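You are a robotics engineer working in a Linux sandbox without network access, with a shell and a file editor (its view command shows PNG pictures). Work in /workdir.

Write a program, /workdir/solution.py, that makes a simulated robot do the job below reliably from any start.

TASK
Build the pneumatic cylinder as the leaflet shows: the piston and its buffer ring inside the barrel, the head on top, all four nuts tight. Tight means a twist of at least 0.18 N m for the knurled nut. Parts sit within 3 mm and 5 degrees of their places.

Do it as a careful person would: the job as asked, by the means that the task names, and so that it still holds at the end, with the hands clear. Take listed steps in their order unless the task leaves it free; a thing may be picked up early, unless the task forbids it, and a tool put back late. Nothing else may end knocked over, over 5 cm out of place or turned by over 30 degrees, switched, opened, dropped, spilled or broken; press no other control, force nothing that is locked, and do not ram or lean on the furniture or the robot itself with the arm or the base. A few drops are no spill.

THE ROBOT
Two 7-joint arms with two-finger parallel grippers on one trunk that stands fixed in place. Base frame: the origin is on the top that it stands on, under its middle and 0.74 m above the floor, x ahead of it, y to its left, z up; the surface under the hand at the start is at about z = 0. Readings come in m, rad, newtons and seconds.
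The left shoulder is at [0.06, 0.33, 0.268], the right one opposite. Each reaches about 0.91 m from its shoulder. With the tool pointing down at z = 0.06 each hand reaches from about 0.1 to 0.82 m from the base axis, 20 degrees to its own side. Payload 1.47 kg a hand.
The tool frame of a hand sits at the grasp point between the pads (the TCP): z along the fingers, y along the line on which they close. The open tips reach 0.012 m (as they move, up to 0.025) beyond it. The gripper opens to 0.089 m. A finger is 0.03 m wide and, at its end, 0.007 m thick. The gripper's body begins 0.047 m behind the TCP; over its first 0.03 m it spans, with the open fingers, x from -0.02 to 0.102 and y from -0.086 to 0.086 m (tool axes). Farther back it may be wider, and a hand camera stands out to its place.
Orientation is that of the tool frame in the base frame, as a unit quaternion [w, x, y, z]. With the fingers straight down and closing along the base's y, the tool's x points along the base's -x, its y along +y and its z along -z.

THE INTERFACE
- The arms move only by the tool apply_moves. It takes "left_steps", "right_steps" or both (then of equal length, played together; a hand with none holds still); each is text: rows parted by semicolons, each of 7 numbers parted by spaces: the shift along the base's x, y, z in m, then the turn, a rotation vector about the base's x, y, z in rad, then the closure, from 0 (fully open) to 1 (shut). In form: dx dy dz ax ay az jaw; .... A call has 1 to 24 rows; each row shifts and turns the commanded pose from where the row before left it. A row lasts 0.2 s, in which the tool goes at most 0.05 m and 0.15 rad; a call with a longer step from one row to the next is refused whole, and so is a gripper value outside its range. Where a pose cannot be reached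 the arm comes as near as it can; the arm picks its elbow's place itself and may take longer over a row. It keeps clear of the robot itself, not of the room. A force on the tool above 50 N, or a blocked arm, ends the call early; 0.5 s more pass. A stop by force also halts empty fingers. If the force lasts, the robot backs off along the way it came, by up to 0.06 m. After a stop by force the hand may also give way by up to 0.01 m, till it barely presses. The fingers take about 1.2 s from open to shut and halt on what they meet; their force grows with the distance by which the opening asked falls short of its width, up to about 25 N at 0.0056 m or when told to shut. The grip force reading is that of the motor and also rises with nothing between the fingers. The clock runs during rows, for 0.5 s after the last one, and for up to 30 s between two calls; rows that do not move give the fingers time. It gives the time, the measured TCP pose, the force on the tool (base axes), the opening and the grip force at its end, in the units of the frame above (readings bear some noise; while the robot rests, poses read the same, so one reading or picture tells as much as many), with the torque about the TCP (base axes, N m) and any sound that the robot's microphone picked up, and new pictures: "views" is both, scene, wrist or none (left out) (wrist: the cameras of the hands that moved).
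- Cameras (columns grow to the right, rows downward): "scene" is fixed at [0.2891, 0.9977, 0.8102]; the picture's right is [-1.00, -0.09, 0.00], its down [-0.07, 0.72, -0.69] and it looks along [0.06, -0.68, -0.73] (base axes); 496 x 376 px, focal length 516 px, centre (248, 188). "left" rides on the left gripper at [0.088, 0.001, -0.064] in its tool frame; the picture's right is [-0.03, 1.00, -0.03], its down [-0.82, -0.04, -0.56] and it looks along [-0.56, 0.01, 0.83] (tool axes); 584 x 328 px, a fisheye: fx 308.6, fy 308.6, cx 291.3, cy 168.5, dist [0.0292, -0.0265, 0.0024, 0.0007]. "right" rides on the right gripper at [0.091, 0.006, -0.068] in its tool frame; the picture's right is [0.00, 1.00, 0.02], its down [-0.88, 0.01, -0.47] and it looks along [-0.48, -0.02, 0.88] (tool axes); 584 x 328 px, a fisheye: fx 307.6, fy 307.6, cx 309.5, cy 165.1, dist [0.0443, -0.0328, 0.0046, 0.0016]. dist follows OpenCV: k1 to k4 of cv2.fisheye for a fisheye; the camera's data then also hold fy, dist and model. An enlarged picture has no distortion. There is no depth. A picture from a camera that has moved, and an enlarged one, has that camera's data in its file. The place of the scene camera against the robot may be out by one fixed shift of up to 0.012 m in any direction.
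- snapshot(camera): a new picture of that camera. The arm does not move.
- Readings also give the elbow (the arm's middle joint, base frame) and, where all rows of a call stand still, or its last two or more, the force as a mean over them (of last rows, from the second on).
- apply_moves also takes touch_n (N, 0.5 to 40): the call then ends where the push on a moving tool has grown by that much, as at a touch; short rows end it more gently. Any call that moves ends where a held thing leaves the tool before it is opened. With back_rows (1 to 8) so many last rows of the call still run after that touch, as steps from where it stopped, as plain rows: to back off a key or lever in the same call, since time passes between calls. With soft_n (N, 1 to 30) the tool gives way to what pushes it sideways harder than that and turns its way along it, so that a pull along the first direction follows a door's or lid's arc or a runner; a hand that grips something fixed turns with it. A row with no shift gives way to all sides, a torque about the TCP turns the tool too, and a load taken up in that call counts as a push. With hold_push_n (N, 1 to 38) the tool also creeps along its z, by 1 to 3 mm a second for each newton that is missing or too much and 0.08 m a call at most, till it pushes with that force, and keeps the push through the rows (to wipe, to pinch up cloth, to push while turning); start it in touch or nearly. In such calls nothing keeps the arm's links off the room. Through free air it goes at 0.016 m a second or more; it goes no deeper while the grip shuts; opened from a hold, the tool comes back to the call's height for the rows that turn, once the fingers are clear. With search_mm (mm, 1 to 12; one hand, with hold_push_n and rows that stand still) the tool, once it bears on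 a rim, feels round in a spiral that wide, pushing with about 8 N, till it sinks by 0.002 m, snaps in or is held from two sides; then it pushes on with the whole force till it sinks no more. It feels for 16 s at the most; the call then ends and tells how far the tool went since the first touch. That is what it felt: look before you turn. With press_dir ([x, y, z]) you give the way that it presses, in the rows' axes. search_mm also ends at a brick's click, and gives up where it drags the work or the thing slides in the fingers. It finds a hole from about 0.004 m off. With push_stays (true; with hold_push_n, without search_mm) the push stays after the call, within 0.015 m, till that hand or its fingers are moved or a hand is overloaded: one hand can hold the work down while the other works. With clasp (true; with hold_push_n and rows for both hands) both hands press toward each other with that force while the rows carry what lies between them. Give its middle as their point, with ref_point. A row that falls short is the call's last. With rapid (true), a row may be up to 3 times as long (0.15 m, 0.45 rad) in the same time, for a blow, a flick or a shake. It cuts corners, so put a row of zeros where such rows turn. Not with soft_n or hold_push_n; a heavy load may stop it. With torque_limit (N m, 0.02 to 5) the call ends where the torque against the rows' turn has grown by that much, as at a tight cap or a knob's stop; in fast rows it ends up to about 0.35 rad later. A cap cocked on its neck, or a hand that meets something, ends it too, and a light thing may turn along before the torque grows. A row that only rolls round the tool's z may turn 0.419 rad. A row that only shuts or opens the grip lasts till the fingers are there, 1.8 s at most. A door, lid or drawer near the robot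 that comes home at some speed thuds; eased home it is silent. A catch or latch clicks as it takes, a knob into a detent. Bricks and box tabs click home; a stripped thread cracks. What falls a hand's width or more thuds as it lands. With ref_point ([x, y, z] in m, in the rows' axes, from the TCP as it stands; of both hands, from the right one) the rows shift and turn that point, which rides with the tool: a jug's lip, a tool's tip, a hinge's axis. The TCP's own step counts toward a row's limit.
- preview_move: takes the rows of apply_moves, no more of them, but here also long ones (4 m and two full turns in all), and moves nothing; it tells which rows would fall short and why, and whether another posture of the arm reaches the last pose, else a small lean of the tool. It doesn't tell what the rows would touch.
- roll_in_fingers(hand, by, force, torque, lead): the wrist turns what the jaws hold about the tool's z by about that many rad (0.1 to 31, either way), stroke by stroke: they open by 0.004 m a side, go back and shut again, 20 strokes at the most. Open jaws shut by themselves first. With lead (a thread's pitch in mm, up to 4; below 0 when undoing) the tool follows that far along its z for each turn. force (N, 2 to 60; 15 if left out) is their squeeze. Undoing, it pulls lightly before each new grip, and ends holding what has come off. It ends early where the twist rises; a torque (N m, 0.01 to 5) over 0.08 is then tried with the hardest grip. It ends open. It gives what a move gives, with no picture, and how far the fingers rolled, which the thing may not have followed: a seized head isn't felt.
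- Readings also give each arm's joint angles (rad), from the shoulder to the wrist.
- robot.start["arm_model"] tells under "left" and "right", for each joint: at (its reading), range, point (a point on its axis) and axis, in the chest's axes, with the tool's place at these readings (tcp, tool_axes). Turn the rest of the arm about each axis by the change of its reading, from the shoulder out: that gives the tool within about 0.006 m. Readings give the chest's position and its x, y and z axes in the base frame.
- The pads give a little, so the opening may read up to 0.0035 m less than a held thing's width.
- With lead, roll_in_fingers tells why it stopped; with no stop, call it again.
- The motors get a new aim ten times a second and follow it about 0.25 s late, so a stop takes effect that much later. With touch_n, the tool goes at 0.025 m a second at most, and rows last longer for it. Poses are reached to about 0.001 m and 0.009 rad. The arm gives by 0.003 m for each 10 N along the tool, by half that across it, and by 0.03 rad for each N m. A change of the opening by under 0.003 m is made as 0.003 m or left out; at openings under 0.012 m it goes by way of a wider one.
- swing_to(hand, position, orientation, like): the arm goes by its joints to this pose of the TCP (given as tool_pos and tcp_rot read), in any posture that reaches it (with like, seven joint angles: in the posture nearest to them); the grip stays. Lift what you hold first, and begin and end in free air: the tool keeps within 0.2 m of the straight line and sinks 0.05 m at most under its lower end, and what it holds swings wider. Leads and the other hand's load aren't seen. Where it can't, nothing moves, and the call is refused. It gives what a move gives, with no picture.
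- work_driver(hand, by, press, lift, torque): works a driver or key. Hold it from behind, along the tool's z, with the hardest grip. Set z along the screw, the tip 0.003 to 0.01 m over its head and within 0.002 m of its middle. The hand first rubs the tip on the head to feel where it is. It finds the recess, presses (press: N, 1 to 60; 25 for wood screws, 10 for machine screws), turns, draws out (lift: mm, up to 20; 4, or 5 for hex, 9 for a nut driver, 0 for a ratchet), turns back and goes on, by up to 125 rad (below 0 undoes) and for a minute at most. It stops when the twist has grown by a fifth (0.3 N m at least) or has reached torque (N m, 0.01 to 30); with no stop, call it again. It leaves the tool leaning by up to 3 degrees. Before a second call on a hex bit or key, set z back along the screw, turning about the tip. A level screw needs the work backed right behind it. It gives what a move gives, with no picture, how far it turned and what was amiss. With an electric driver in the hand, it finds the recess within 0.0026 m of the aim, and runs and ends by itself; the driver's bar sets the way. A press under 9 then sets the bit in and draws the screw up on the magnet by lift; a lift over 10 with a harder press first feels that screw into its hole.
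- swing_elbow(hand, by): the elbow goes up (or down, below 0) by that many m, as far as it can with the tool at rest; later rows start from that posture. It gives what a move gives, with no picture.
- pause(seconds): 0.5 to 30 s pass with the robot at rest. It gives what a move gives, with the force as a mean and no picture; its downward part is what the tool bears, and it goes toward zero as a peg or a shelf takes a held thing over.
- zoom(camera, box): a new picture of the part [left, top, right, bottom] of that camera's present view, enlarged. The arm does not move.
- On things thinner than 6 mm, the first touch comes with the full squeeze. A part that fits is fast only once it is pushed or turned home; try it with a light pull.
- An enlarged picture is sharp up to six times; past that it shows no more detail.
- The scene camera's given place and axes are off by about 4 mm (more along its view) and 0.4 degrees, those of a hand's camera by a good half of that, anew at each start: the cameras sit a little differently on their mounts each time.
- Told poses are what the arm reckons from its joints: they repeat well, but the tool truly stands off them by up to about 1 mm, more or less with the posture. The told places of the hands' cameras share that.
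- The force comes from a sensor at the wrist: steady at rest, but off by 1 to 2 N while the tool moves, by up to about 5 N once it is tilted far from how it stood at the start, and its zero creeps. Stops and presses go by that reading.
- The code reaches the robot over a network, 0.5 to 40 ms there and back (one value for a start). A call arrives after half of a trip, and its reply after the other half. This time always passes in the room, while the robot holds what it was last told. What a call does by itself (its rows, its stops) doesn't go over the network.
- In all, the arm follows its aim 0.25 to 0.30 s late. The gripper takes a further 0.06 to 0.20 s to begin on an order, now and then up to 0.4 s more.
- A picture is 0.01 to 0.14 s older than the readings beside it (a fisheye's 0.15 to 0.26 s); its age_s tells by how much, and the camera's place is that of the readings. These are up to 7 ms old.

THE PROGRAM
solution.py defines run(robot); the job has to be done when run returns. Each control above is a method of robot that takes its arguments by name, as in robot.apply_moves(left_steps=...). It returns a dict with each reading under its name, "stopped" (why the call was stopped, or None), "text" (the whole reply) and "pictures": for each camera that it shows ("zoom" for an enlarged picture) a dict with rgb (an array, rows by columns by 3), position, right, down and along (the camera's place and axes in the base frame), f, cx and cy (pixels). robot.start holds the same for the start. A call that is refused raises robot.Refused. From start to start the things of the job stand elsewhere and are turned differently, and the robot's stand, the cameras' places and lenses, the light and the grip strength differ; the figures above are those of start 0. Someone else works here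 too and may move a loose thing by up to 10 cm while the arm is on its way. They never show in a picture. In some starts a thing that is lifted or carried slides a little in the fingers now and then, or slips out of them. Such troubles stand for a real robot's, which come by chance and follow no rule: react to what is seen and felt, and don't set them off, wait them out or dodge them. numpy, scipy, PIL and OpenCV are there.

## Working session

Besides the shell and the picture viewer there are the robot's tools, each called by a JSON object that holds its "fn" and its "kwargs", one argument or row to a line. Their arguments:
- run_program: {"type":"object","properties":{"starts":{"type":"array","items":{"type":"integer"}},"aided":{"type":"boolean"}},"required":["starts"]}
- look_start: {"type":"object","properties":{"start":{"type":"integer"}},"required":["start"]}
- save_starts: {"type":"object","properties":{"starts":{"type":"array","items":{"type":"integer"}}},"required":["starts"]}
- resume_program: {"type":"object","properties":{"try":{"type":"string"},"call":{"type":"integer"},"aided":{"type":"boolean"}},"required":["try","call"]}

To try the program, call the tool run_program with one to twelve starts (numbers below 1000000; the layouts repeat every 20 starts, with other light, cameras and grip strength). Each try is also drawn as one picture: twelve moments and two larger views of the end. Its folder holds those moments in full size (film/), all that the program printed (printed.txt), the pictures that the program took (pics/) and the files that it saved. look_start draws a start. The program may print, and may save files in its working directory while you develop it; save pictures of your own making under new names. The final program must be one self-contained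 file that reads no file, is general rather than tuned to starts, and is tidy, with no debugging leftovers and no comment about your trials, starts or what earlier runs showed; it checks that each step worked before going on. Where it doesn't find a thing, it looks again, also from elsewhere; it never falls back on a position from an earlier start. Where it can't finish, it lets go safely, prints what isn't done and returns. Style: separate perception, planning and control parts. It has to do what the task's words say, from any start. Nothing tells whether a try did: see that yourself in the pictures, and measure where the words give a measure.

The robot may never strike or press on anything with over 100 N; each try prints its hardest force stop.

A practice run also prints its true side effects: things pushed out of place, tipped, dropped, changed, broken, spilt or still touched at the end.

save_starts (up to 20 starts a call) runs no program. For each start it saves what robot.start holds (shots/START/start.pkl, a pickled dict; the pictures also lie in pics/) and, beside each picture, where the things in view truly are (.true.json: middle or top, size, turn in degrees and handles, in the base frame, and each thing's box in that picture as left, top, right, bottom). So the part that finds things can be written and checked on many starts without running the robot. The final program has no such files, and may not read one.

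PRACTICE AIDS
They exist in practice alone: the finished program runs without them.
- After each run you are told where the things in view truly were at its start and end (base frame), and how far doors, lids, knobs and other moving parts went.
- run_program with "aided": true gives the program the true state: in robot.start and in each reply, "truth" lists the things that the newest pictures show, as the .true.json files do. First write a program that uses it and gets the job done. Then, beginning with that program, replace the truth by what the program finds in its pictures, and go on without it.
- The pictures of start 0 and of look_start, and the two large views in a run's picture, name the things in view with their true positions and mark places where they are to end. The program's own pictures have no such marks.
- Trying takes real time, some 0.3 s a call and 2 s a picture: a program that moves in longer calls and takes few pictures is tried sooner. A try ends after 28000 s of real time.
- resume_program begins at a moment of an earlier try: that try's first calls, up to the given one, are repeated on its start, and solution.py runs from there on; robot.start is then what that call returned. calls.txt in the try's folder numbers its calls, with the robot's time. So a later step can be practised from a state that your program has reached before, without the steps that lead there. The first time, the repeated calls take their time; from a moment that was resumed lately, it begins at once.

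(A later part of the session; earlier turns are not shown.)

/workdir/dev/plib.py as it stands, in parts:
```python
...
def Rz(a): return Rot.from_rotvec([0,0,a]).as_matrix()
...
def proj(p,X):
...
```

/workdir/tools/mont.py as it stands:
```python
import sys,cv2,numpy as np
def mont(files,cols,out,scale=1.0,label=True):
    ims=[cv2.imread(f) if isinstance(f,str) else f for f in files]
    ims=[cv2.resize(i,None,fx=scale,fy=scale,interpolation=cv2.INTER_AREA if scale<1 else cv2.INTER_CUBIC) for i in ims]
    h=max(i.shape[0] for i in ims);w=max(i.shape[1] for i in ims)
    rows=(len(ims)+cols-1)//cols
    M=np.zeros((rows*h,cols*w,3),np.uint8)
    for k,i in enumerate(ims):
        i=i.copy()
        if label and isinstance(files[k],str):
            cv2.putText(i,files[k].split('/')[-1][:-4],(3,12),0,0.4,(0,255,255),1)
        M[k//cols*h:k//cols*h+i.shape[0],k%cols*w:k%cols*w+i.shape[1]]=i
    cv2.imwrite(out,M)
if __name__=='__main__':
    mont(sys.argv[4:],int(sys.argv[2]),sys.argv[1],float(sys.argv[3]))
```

View /tmp/m.png

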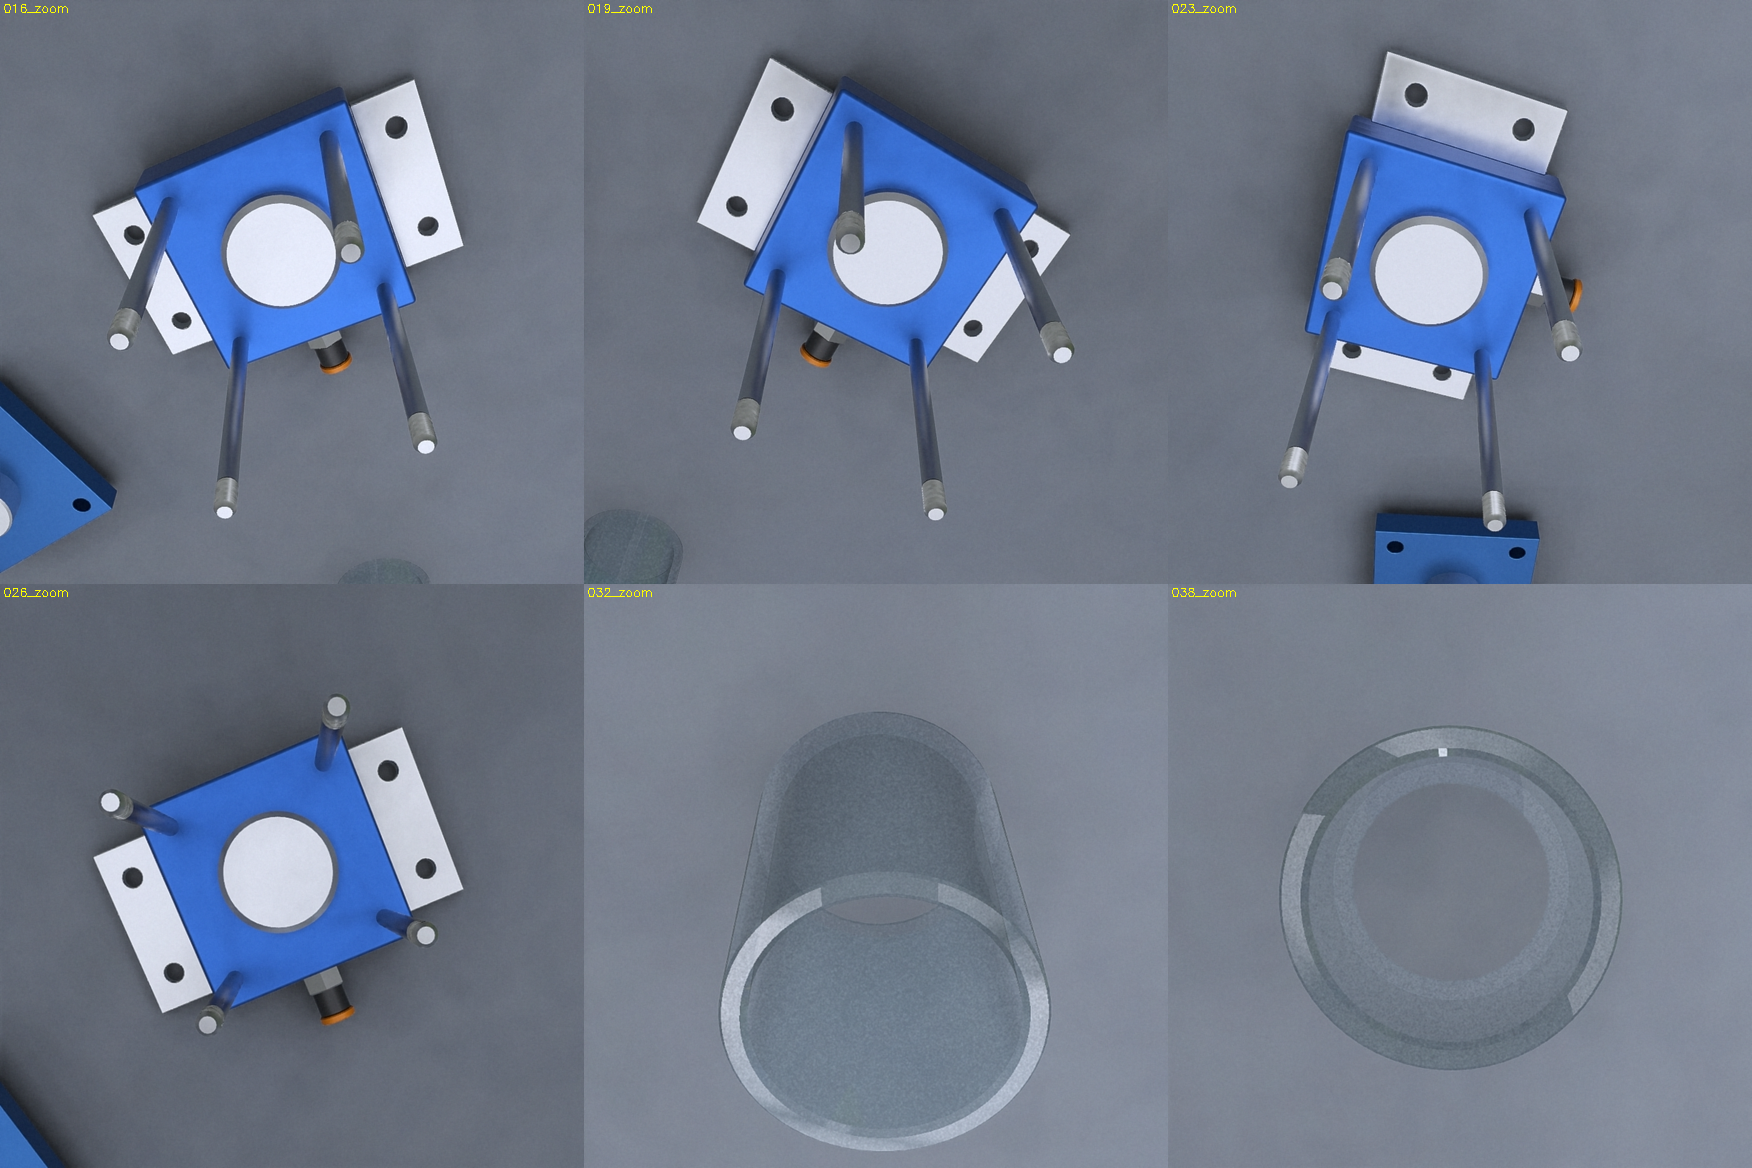

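View /tmp/m2.png

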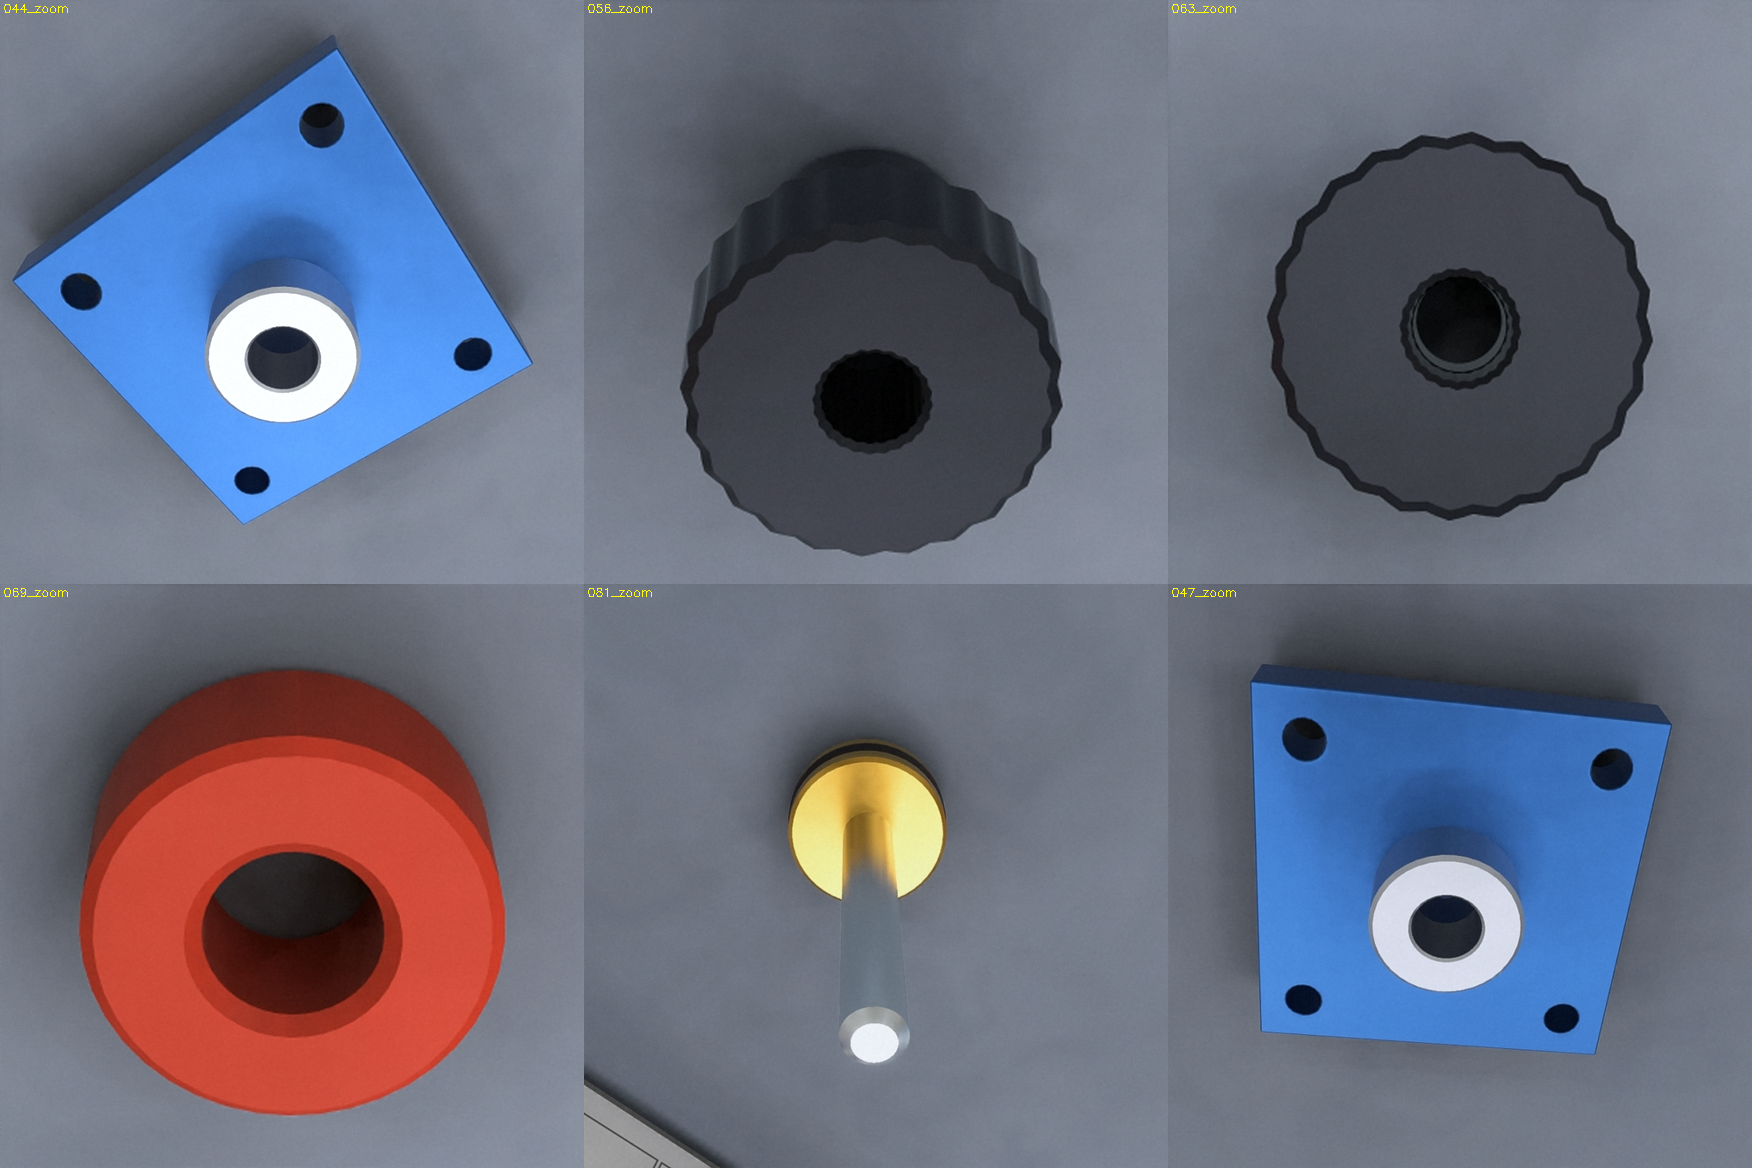

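View /tmp/m3.png

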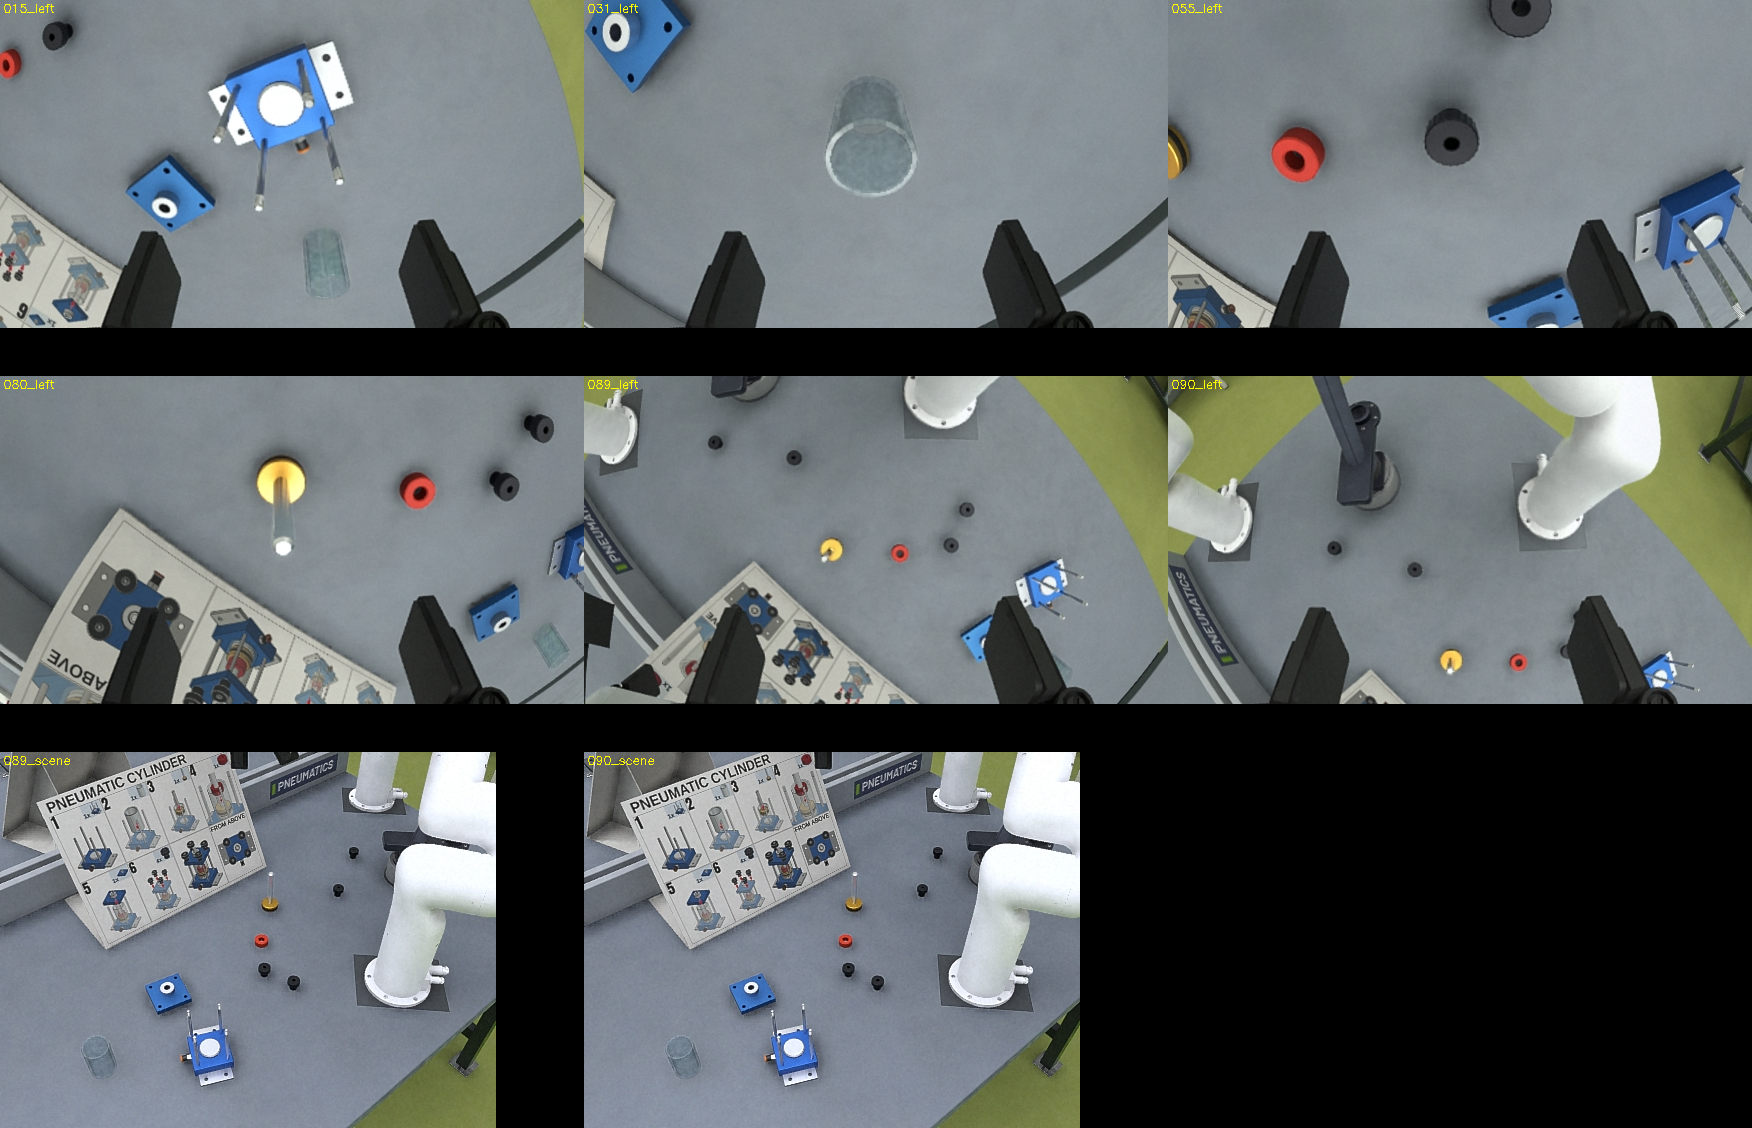

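{"fn": "save_starts", "kwargs": {
  "starts": [20,40,60,26,46,66,38,58,31,51,27,47,33,24,35,29,21,22,23,25]
}}

```text
shots/20: start.pkl, pics/000_scene.true.json, pics/000_right.true.json, pics/000_left.true.json
shots/40: start.pkl, pics/000_scene.true.json, pics/000_right.true.json, pics/000_left.true.json
shots/60: start.pkl, pics/000_scene.true.json, pics/000_right.true.json, pics/000_left.true.json
shots/26: start.pkl, pics/000_scene.true.json, pics/000_right.true.json, pics/000_left.true.json
start 46: the simulator could not run this start; take another
shots/66: start.pkl, pics/000_scene.true.json, pics/000_right.true.json, pics/000_left.true.json
shots/38: start.pkl, pics/000_scene.true.json, pics/000_right.true.json, pics/000_left.true.json
shots/58: start.pkl, pics/000_scene.true.json, pics/000_right.true.json, pics/000_left.true.json
shots/31: start.pkl, pics/000_scene.true.json, pics/000_right.true.json, pics/000_left.true.json
shots/51: start.pkl, pics/000_scene.true.json, pics/000_right.true.json, pics/000_left.true.json
shots/27: start.pkl, pics/000_scene.true.json, pics/000_right.true.json, pics/000_left.true.json
shots/47: start.pkl, pics/000_scene.true.json, pics/000_right.true.json, pics/000_left.true.json
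shots/33: start.pkl, pics/000_scene.true.json, pics/000_right.true.json, pics/000_left.true.json
shots/24: start.pkl, pics/000_scene.true.json, pics/000_right.true.json, pics/000_left.true.json
shots/35: start.pkl, pics/000_scene.true.json, pics/000_right.true.json, pics/000_left.true.json
shots/29: start.pkl, pics/000_scene.true.json, pics/000_right.true.json, pics/000_left.true.json
shots/21: start.pkl, pics/000_scene.true.json, pics/000_right.true.json, pics/000_left.true.json
shots/22: start.pkl, pics/000_scene.true.json, pics/000_right.true.json, pics/000_left.true.json
shots/23: start.pkl, pics/000_scene.true.json, pics/000_right.true.json, pics/000_left.true.json
shots/25: start.pkl, pics/000_scene.true.json, pics/000_right.true.json, pics/000_left.true.json
```

```bash
cd /workdir && cat > tools/tr.py <<'E'
import json,pickle,sys
for s in sys.argv[1:]:
    d=json.load(open(f'shots/{s}/pics/000_scene.true.json'))
    st=pickle.load(open(f'shots/{s}/start.pkl','rb'))
    print('START',s,st['left_tool_pos'],st['right_tool_pos'],st['pictures']['scene']['position'],d['things'][0]['size'],d['things'][0]['foot_top_z'][0])
    print('   ','; '.join('%s %s %s %d%s'%(t['name'].split()[-1],t['centre'][0],t['centre'][1],t['yaw'],' TILT%s'%t['tilt'] if t['tilt'] else '') for t in d['things']))
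E
python3 tools/tr.py 0 20 40 60 6 26 46 66 18 38 58
```

```text
START 0 [0.395, 0.5046, 0.3214] [0.3885, 0.05, 0.3239] [0.2891 0.9977 0.8102] [0.11, 0.086, 0.105] 0.0
    base 0.409 0.527 110; barrel 0.58 0.563 -157; piston 0.32 0.137 -151; ring 0.331 0.249 23; head 0.498 0.405 -58; nut 0.32 0.334 -43; nut 0.262 0.362 73; nut 0.167 0.083 -68; nut 0.125 -0.062 -69; leaflet 0.562 0.077 -136
START 20 [0.4077, 0.4946, 0.2544] [0.4621, 0.0271, 0.3075] [0.5868 1.1092 0.4844] [0.11, 0.086, 0.105] 0.0
    base 0.409 0.527 110; barrel 0.58 0.563 -157; piston 0.32 0.137 -151; ring 0.331 0.249 23; head 0.498 0.405 -58; nut 0.32 0.334 -43; nut 0.262 0.362 73; nut 0.167 0.083 -68; nut 0.125 -0.062 -69; leaflet 0.562 0.077 -136
START 40 [0.416, 0.4874, 0.2651] [0.3896, 0.042, 0.338] [0.3464 1.5624 0.4593] [0.11, 0.086, 0.105] 0.0
    base 0.409 0.527 110; barrel 0.58 0.563 -157; piston 0.32 0.137 -151; ring 0.331 0.249 23; head 0.498 0.405 -58; nut 0.32 0.334 -43; nut 0.262 0.362 73; nut 0.167 0.083 -68; nut 0.125 -0.062 -69; leaflet 0.562 0.077 -136
START 60 [0.4289, 0.476, 0.2812] [0.4626, 0.0173, 0.2663] [0.4542 1.0637 1.1655] [0.11, 0.086, 0.105] 0.0
    base 0.409 0.527 110; barrel 0.58 0.563 -157; piston 0.32 0.137 -151; ring 0.331 0.249 23; head 0.498 0.405 -58; nut 0.32 0.334 -43; nut 0.262 0.362 73; nut 0.167 0.083 -68; nut 0.125 -0.062 -69; leaflet 0.562 0.077 -136
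START 6 [0.4341, 0.471, 0.2579] [0.4895, -0.0377, 0.3468] [0.076  0.2761 0.9884] [0.125, 0.098, 0.12] -0.006
    base 0.192 0.199 135; barrel 0.287 0.03 -177; piston 0.17 0.043 109; ring 0.365 0.35 66; head 0.417 0.232 95; nut 0.035 -0.08 -30; nut 0.198 -0.18 87; nut 0.192 0.095 100; nut 0.093 -0.039 57; leaflet 0.491 -0.042 -136
START 26 [0.4033, 0.3501, 0.2679] [0.4587, -0.0623, 0.2652] [-0.0431  0.1146  0.9287] [0.125, 0.098, 0.12] -0.006
    base 0.192 0.199 135; barrel 0.287 0.03 -177; piston 0.17 0.043 109; ring 0.365 0.35 66; head 0.417 0.232 95; nut 0.035 -0.08 -30; nut 0.198 -0.18 87; nut 0.192 0.095 100; nut 0.093 -0.039 57; leaflet 0.494 -0.046 -135Traceback (most recent call last):
  File "/workdir/tools/tr.py", line 3, in <module>
    d=json.load(open(f'shots/{s}/pics/000_scene.true.json'))
                ~~~~^^^^^^^^^^^^^^^^^^^^^^^^^^^^^^^^^^^^^^^
FileNotFoundError: [Errno 2] No such file or directory: 'shots/46/pics/000_scene.true.json'
```

```bash
cd /workdir && python3 tools/tr.py 66 18 38 58 7 27 47; cat > /tmp/lay.py <<'E'
import json,cv2,numpy as np
ims=[]
for s in range(20):
    d=json.load(open(f'shots/{s}/pics/000_scene.true.json'))
    k=300;im=np.full((290,400,3),255,np.uint8)
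    P=lambda x,y:(int(200-y*k),int(255-x*k))
    for y in(.33,-.33):cv2.circle(im,P(.06,y),int(.063*k),(0,0,0),1)
    cv2.circle(im,P(0,0),int(.05*k),(0,0,0),1)
    for t in d['things']:
        n=t['name'].split()[-1];c=t['centre'];a=np.radians(t['yaw']);sx,sy,_=t['size']
        col=dict(base=(255,0,0),head=(255,160,0),barrel=(0,160,0),piston=(0,180,255),ring=(0,0,255),nut=(0,0,0),leaflet=(160,160,160))[n]
        pts=[P(c[0]+i*sx/2*np.cos(a)-j*sy/2*np.sin(a),c[1]+i*sx/2*np.sin(a)+j*sy/2*np.cos(a)) for i,j in[(1,1),(1,-1),(-1,-1),(-1,1)]]
        cv2.fillPoly(im,[np.array(pts)],col)
    cv2.putText(im,str(s),(5,20),0,.6,(0,0,0),2);cv2.rectangle(im,(0,0),(399,289),(0,0,0))
    ims.append(im)
cv2.imwrite('/tmp/m.png',np.vstack([np.hstack(ims[i*4:i*4+4]) for i in range(5)]))
E
python3 /tmp/lay.py
```

```text
START 66 [0.3677, 0.2808, 0.3275] [0.388, -0.0512, 0.2509] [0.0697 0.2254 0.9743] [0.125, 0.098, 0.12] -0.006
    base 0.192 0.199 135; barrel 0.287 0.03 -177; piston 0.17 0.043 109; ring 0.365 0.35 66; head 0.417 0.232 95; nut 0.035 -0.08 -30; nut 0.198 -0.18 87; nut 0.192 0.095 100; nut 0.093 -0.039 57; leaflet 0.491 -0.042 -136
START 18 [0.4386, 0.4558, 0.3138] [0.4541, 0.0904, 0.2537] [0.1848 0.8615 0.8303] [0.119, 0.093, 0.114] 0.0
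    base 0.298 0.281 -130; barrel 0.392 0.474 159; piston 0.184 0.239 -4; ring 0.251 0.415 83; head 0.474 0.311 -32; nut 0.373 0.169 -100; nut 0.046 0.215 -82; nut 0.287 0.123 138; nut 0.25 0.197 -117; leaflet 0.53 0.105 -128
START 38 [0.4435, 0.4801, 0.3113] [0.4613, 0.0366, 0.2612] [0.1738 0.9678 0.7387] [0.119, 0.093, 0.114] 0.0
    base 0.299 0.281 -130; barrel 0.392 0.474 159; piston 0.184 0.239 -4; ring 0.251 0.415 83; head 0.475 0.311 -32; nut 0.373 0.169 -100; nut 0.287 0.123 138; nut 0.25 0.197 -117; leaflet 0.53 0.105 -128
START 58 [0.4202, 0.4839, 0.2767] [0.4549, 0.0846, 0.3004] [0.2775 1.0536 0.6085] [0.119, 0.093, 0.114] 0.0
    base 0.299 0.281 -130; barrel 0.392 0.474 159; piston 0.184 0.239 -4; ring 0.251 0.415 83; head 0.475 0.311 -32; nut 0.373 0.169 -100; nut 0.287 0.123 138; nut 0.25 0.197 -117; leaflet 0.53 0.105 -128
START 7 [0.4628, 0.0041, 0.3492] [0.3778, -0.5181, 0.3213] [ 0.2604 -0.4107  1.0262] [0.119, 0.093, 0.114] -0.002
    base 0.432 -0.165 88; barrel 0.112 0.084 33; piston 0.342 -0.095 123; ring 0.141 -0.205 151; head 0.21 -0.059 140; nut 0.301 -0.39 168; nut 0.279 -0.318 -29; nut 0.422 -0.368 -79; nut 0.356 -0.265 -40; leaflet 0.599 -0.021 -42
START 27 [0.4602, -0.0521, 0.2239] [0.3484, -0.4539, 0.2492] [ 0.7227 -0.7934  0.6008] [0.119, 0.093, 0.114] -0.002
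    base 0.432 -0.165 88; barrel 0.112 0.084 33; piston 0.342 -0.095 123; ring 0.141 -0.205 151; head 0.21 -0.059 140; nut 0.301 -0.39 168; nut 0.279 -0.318 -29; nut 0.422 -0.368 -79; nut 0.356 -0.265 -40; leaflet 0.599 -0.021 -42
START 47 [0.4623, -0.0255, 0.3017] [0.3738, -0.5197, 0.3297] [ 0.2749 -0.4032  1.035 ] [0.119, 0.093, 0.114] -0.002
    base 0.432 -0.165 88; barrel 0.112 0.084 33; piston 0.342 -0.095 123; ring 0.141 -0.205 151; head 0.21 -0.059 140; nut 0.301 -0.39 168; nut 0.279 -0.318 -29; nut 0.422 -0.368 -79; nut 0.356 -0.265 -40; leaflet 0.599 -0.021 -42
```

View /tmp/m.png

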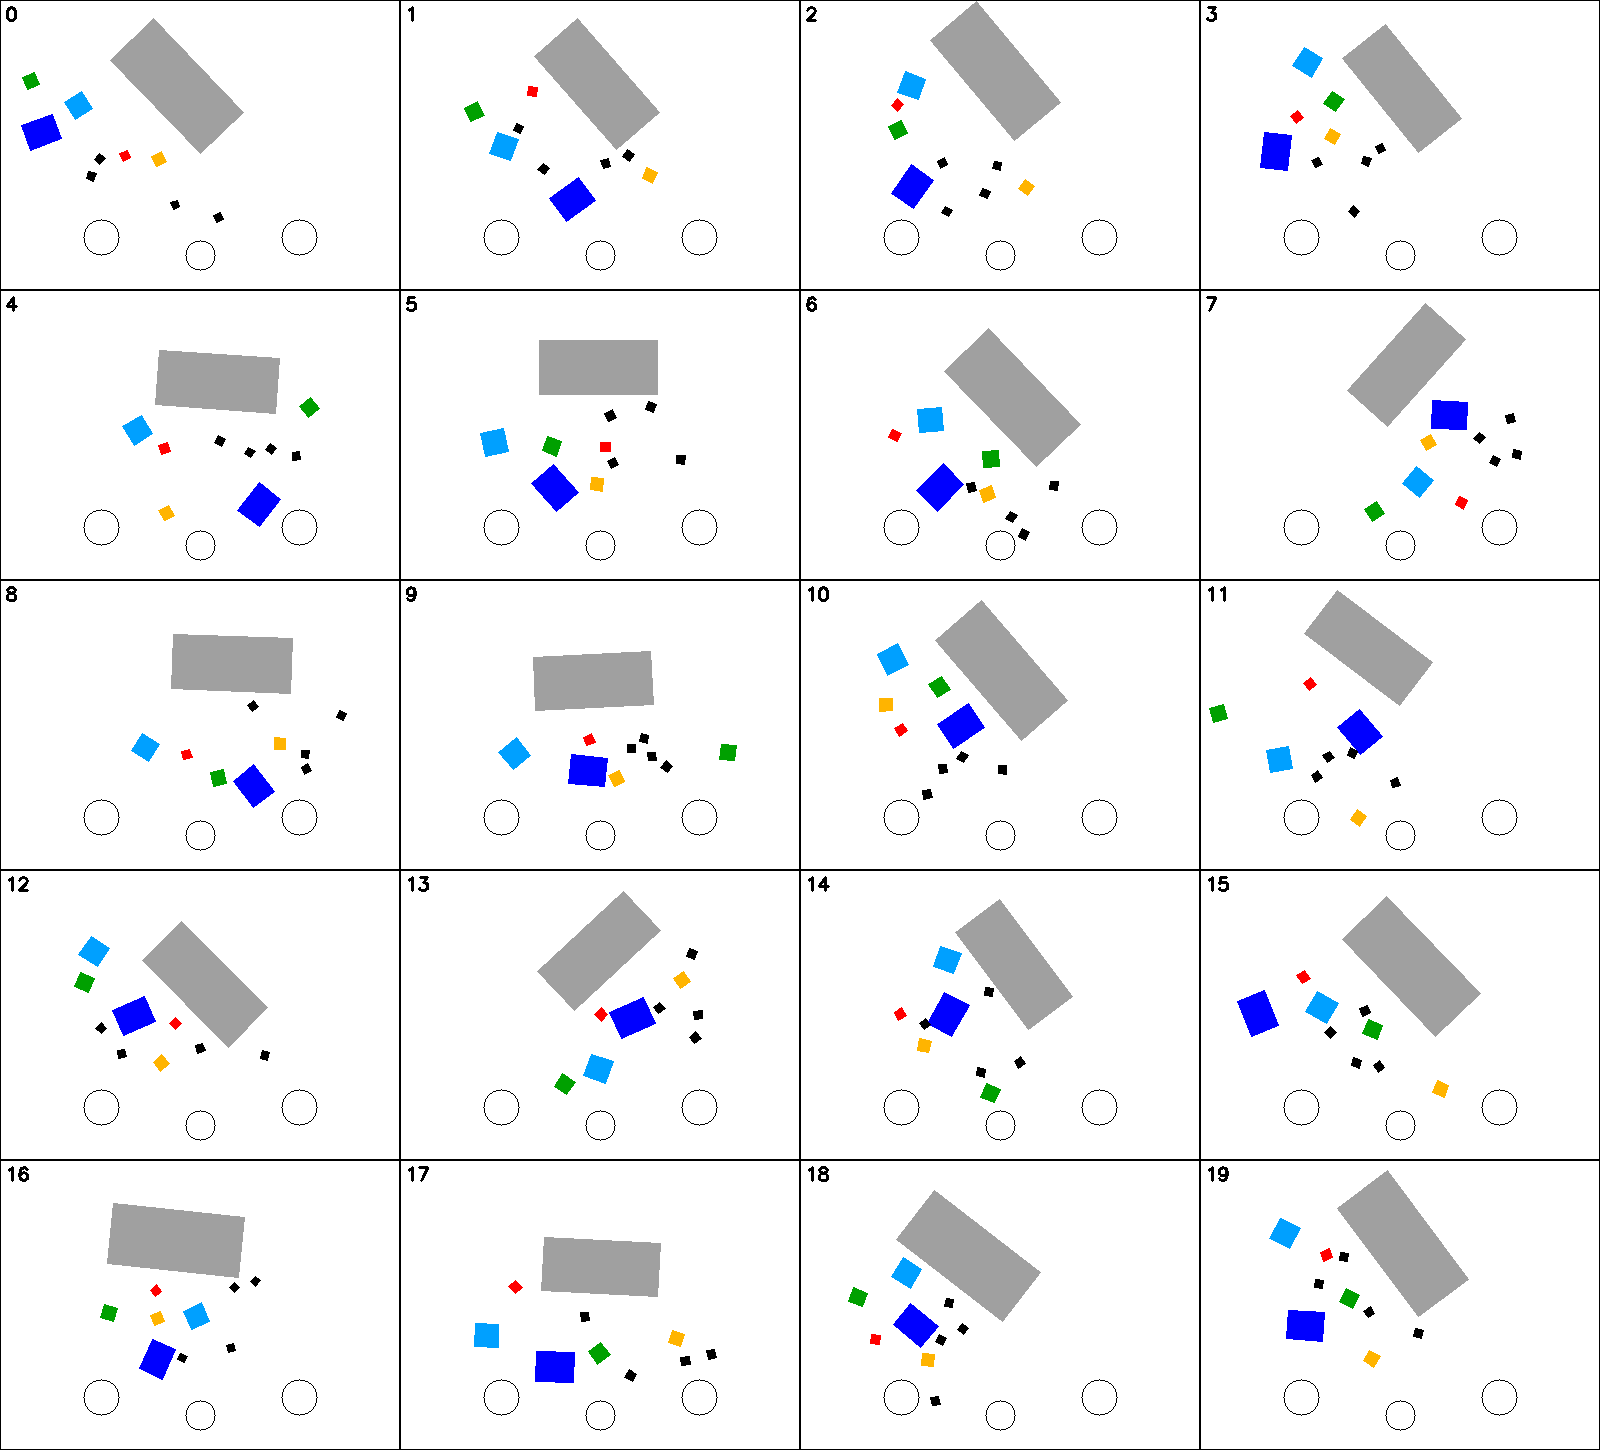

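```bash
cd /workdir && cat > dev/meas.py <<'E'
import sys; sys.path.insert(0,'/workdir/dev'); sys.path.insert(0,'/workdir/tools')
from plib import *
from mont import mont
from scipy.optimize import least_squares
from scipy.ndimage import map_coordinates, gaussian_filter
def cam(p,c):
    A=np.stack([p['right'],p['down'],p['along']],1)
    u,_,vt=np.linalg.svd(A);A=u@vt
    q=dict(p);q['position']=p['position']+A@c[:3]*1e-3
    A=A@Rot.from_rotvec(c[3:6]*1e-3).as_matrix()
    q['right'],q['down'],q['along']=A.T
    return q
def circ(cx,cy,z,r,n=48,a0=0,a1=2*np.pi):
    a=np.linspace(a0,a1,n,endpoint=False)
    return np.stack([cx+r*np.cos(a),cy+r*np.sin(a),z+0*a],1),np.stack([-np.sin(a),np.cos(a),0*a],1)
def line(a,b,n=16):
    a=np.array(a,float);b=np.array(b,float);t=np.linspace(.08,.92,n)[:,None]
    return a+(b-a)*t,np.tile((b-a)/np.linalg.norm(b-a),(n,1))
def edges(p,P,T,reach,pol=0):
    uv=proj(p,P);t=proj(p,P+T*1e-4)-uv;t/=np.linalg.norm(t,axis=1)[:,None];n=np.stack([-t[:,1],t[:,0]],1)
    s=np.arange(-reach-1,reach+1.01,.25)
    if 'sm' not in p: p['sm']=gaussian_filter(p['rgb'].astype(float),(.7,.7,0))
    pr=0
    for k in(-1,0,1):
        xy=uv[:,None]+n[:,None]*s[None,:,None]+k*t[:,None]
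        pr=pr+np.stack([map_coordinates(p['sm'][...,c],[xy[...,1]-.5,xy[...,0]-.5],order=1,mode='nearest') for c in range(3)],-1)/3
    g=pr[:,4:]-pr[:,:-4];s=s[2:-2]
    m=np.linalg.norm(g,axis=-1)
    if pol: m=m*(pol*g.sum(-1)<0)
    i=m.argmax(1);ok=(i>1)&(i<len(s)-2)&(m.max(1)>4)
    w=np.clip(m-.6*m.max(1)[:,None],0,None)*(abs(s[None]-s[i][:,None])<1.6)
    o=(w*s).sum(1)/(w.sum(1)+1e-9)
    return uv+n*o[:,None],n,ok
def fit(pics,model,par,c0,fitcam=False,reaches=(8,4,2,2),fixed=(),out='/tmp/m.png'):
    keys=[k for k in par if k not in fixed];x=np.array([par[k] for k in keys]+list(c0),float)
    def curves(x,p):
        g=dict(par);g.update(zip(keys,x));q=cam(p,x[-6:] if fitcam else np.array(c0))
        R=Rz(np.radians(g.get('yaw',0)));o=np.array([g['x'],g['y'],g['z']])
        eye=R.T@(q['position']*1e3-o)
        return q,[((P@R.T+o)*1e-3,T@R.T,pol) for (P,T),pol in model(g,eye)]
    for p in pics: p['sm']=gaussian_filter(p['rgb'].astype(float),(.7,.7,0))
    for reach in reaches:
        E=[]
        for p in pics:
            q,cs=curves(x,p);E.append([edges(q,P,T,reach,pol) for P,T,pol in cs])
        def res(x):
            r=[]
            for p,e in zip(pics,E):
                q,cs=curves(x,p)
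                for (P,T,_),(uv,n,ok) in zip(cs,e): r.append((((proj(q,P)-uv)*n).sum(1))[ok])
            r.append(x[-6:]/np.array([2,2,3,4,4,4])*.5)
            r.append((x[:-6]-x0[:-6])*.02)
            return np.concatenate(r)
        x0=x.copy()
        s=least_squares(res,x,loss='cauchy',f_scale=max(.4,reach/5));x=s.x
    print('med res',np.median(abs(s.fun)),len(s.fun))
    print({k:round(float(v),2) for k,v in zip(keys,x)},np.round(x[-6:],2))
    ims=[]
    for p in pics:
        q,cs=curves(x,p);im=np.ascontiguousarray(p['rgb'][...,::-1])
        for P,T,_ in cs:
            for u,v in proj(q,P): cv2.circle(im,(int((u-.5)*16),int((v-.5)*16)),12,(0,255,0),-1,cv2.LINE_AA,4)
        ims.append(im)
    mont(ims,min(len(ims),4) if len(ims)!=4 else 2,out)
    g=dict(par);g.update(zip(keys,x))
    return g,x[-6:]
E
cat > /tmp/b.py <<'E'
import sys; sys.path.insert(0,'/workdir/dev')
from meas import *
P=pickle.load(open('runs/003_start0/pics.pkl','rb'))
pics=[P['base%d'%i] for i in range(4)]
# hand clicked tips
tips=[[(120,341),(225,512),(426,446),(351,252),(281,254)],[(742-584,433),(936-584,514),(1062-584,354),(850-584,242),(888-584,251)],[(1289-1168,481),(1495-1168,525),(1570-1168,353),(1332-1168,290),(1429-1168,273)],[(110,802-584),(208,1025-584),(426,935-584),(337,706-584),(278,872-584)]]
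def res(x):
    X=x[6:].reshape(5,3)*1e-3
    return np.concatenate([(proj(cam(p,x[:6]),X)-np.array(t)-.5).ravel() for p,t in zip(pics,tips)]+[x[:6]/10])
s=least_squares(res,np.r_[np.zeros(6),np.tile([409,527,100],5)]);print(np.round(s.x,2),np.std(s.fun))
X=s.x[6:].reshape(5,3);c=X[:4].mean(0);print([np.linalg.norm(X[i]-X[(i+1)%4]) for i in range(4)])
def model(g,eye):
    C=[]
    for i,j in[(1,1),(1,-1),(-1,1),(-1,-1)]:
        C.append((circ(i*g['p'],j*g['p'],g['zt'],g['rt'],20),1))
        C.append((circ(i*g['hx'],j*g['hy'],g['zf'],g['rh'],16),-1))
    C.append((circ(0,0,g['zs'],g['rs'],64),1))
    for i in(1,-1):
        C.append((line([i*g['fx'],-i*g['fy'],g['zf']],[i*g['fx'],i*g['fy'],g['zf']]),1))
        C.append((line([i*g['fx'],i*g['fy'],g['zf']],[i*40,i*g['fy'],g['zf']],8),1))
        C.append((line([i*40,-i*g['fy'],g['zf']],[i*g['fx'],-i*g['fy'],g['zf']],8),1))
        b=g['b']
        C.append((line([i*b,-i*b,g['zb']],[i*b,i*b,g['zb']]),0))
        C.append((line([i*b,i*b,g['zb']],[-i*b,i*b,g['zb']]),0))
    return C
par=dict(x=c[0],y=c[1],z=0,yaw=110,p=np.linalg.norm(X[0]-X[1])/2,zt=c[2],rt=2.1,hx=45,hy=17,zf=3,rh=3.5,zs=X[4,2],rs=17.5,fx=55,fy=29,b=34,zb=X[4,2]-4.5)
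g,c=fit(pics,model,par,s.x[:6],True,fixed=['z'])
pickle.dump(c,open('/tmp/c.pkl','wb'))
E
python3 /tmp/b.py
```

```text
[ 119.69 -147.45   27.92 -736.81 -468.31  239.37  362.49  487.1    96.71
  403.61  524.29  128.16  422.92  573.45   87.82  383.86  534.49   45.41
  404.51  519.14   46.2 ] 40.520547527929644
[np.float64(63.737118892058206), np.float64(66.45438393714595), np.float64(69.58101693399361), np.float64(73.03722309419284)]
med res 0.474006379443997 161
{'x': 396.75, 'y': 530.86, 'yaw': 109.51, 'p': 28.54, 'zt': 88.13, 'rt': 1.59, 'hx': 38.62, 'hy': 16.9, 'zf': 10.16, 'rh': 3.63, 'zs': 49.63, 'rs': 15.66, 'fx': 46.22, 'fy': 27.67, 'b': 32.34, 'zb': 45.17} [ 108.58 -133.56   44.91 -742.79 -458.78  265.17]
```

View /tmp/m.png

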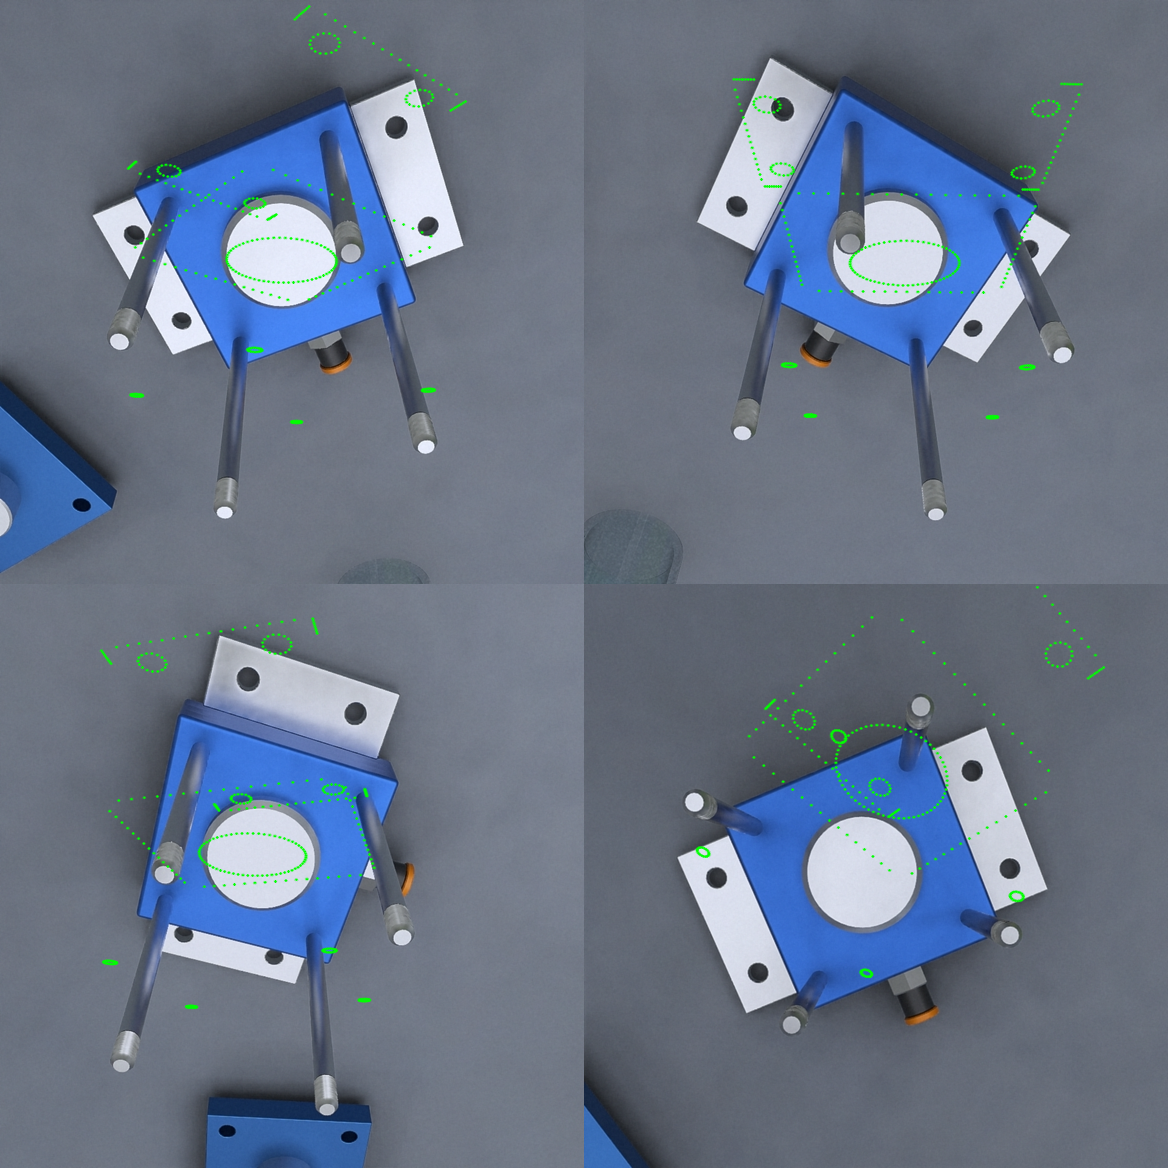

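```bash
cd /workdir && sed -i 's/\[(742-584,433),(936-584,514),(1062-584,354),(850-584,242),/[(850-584,242),(742-584,433),(936-584,514),(1062-584,354),/' /tmp/b.py && python3 /tmp/b.py
```

```text
[-1.5000e-01 -2.1600e+00 -1.1090e+01 -5.1600e+00  4.7600e+00  1.5710e+01
  3.8324e+02  4.8798e+02  1.0652e+02  4.3464e+02  5.0607e+02  1.0780e+02
  4.1643e+02  5.5757e+02  1.0852e+02  3.6512e+02  5.3981e+02  1.0717e+02
  4.0004e+02  5.2369e+02  2.3020e+01] 1.9463288790767215
[np.float64(54.51049090866446), np.float64(54.629951642602826), np.float64(54.30776281955502), np.float64(54.91079977757588)]
med res 0.2812472074062715 960
{'x': 399.75, 'y': 522.33, 'yaw': 110.71, 'p': 27.65, 'zt': 108.39, 'rt': 2.04, 'hx': 48.94, 'hy': 18.36, 'zf': 0.34, 'rh': 3.61, 'zs': 23.69, 'rs': 17.99, 'fx': 58.82, 'fy': 30.24, 'b': 35.77, 'zb': 17.27} [  0.05  -0.89 -13.7    0.54   5.45  -8.9 ]
```

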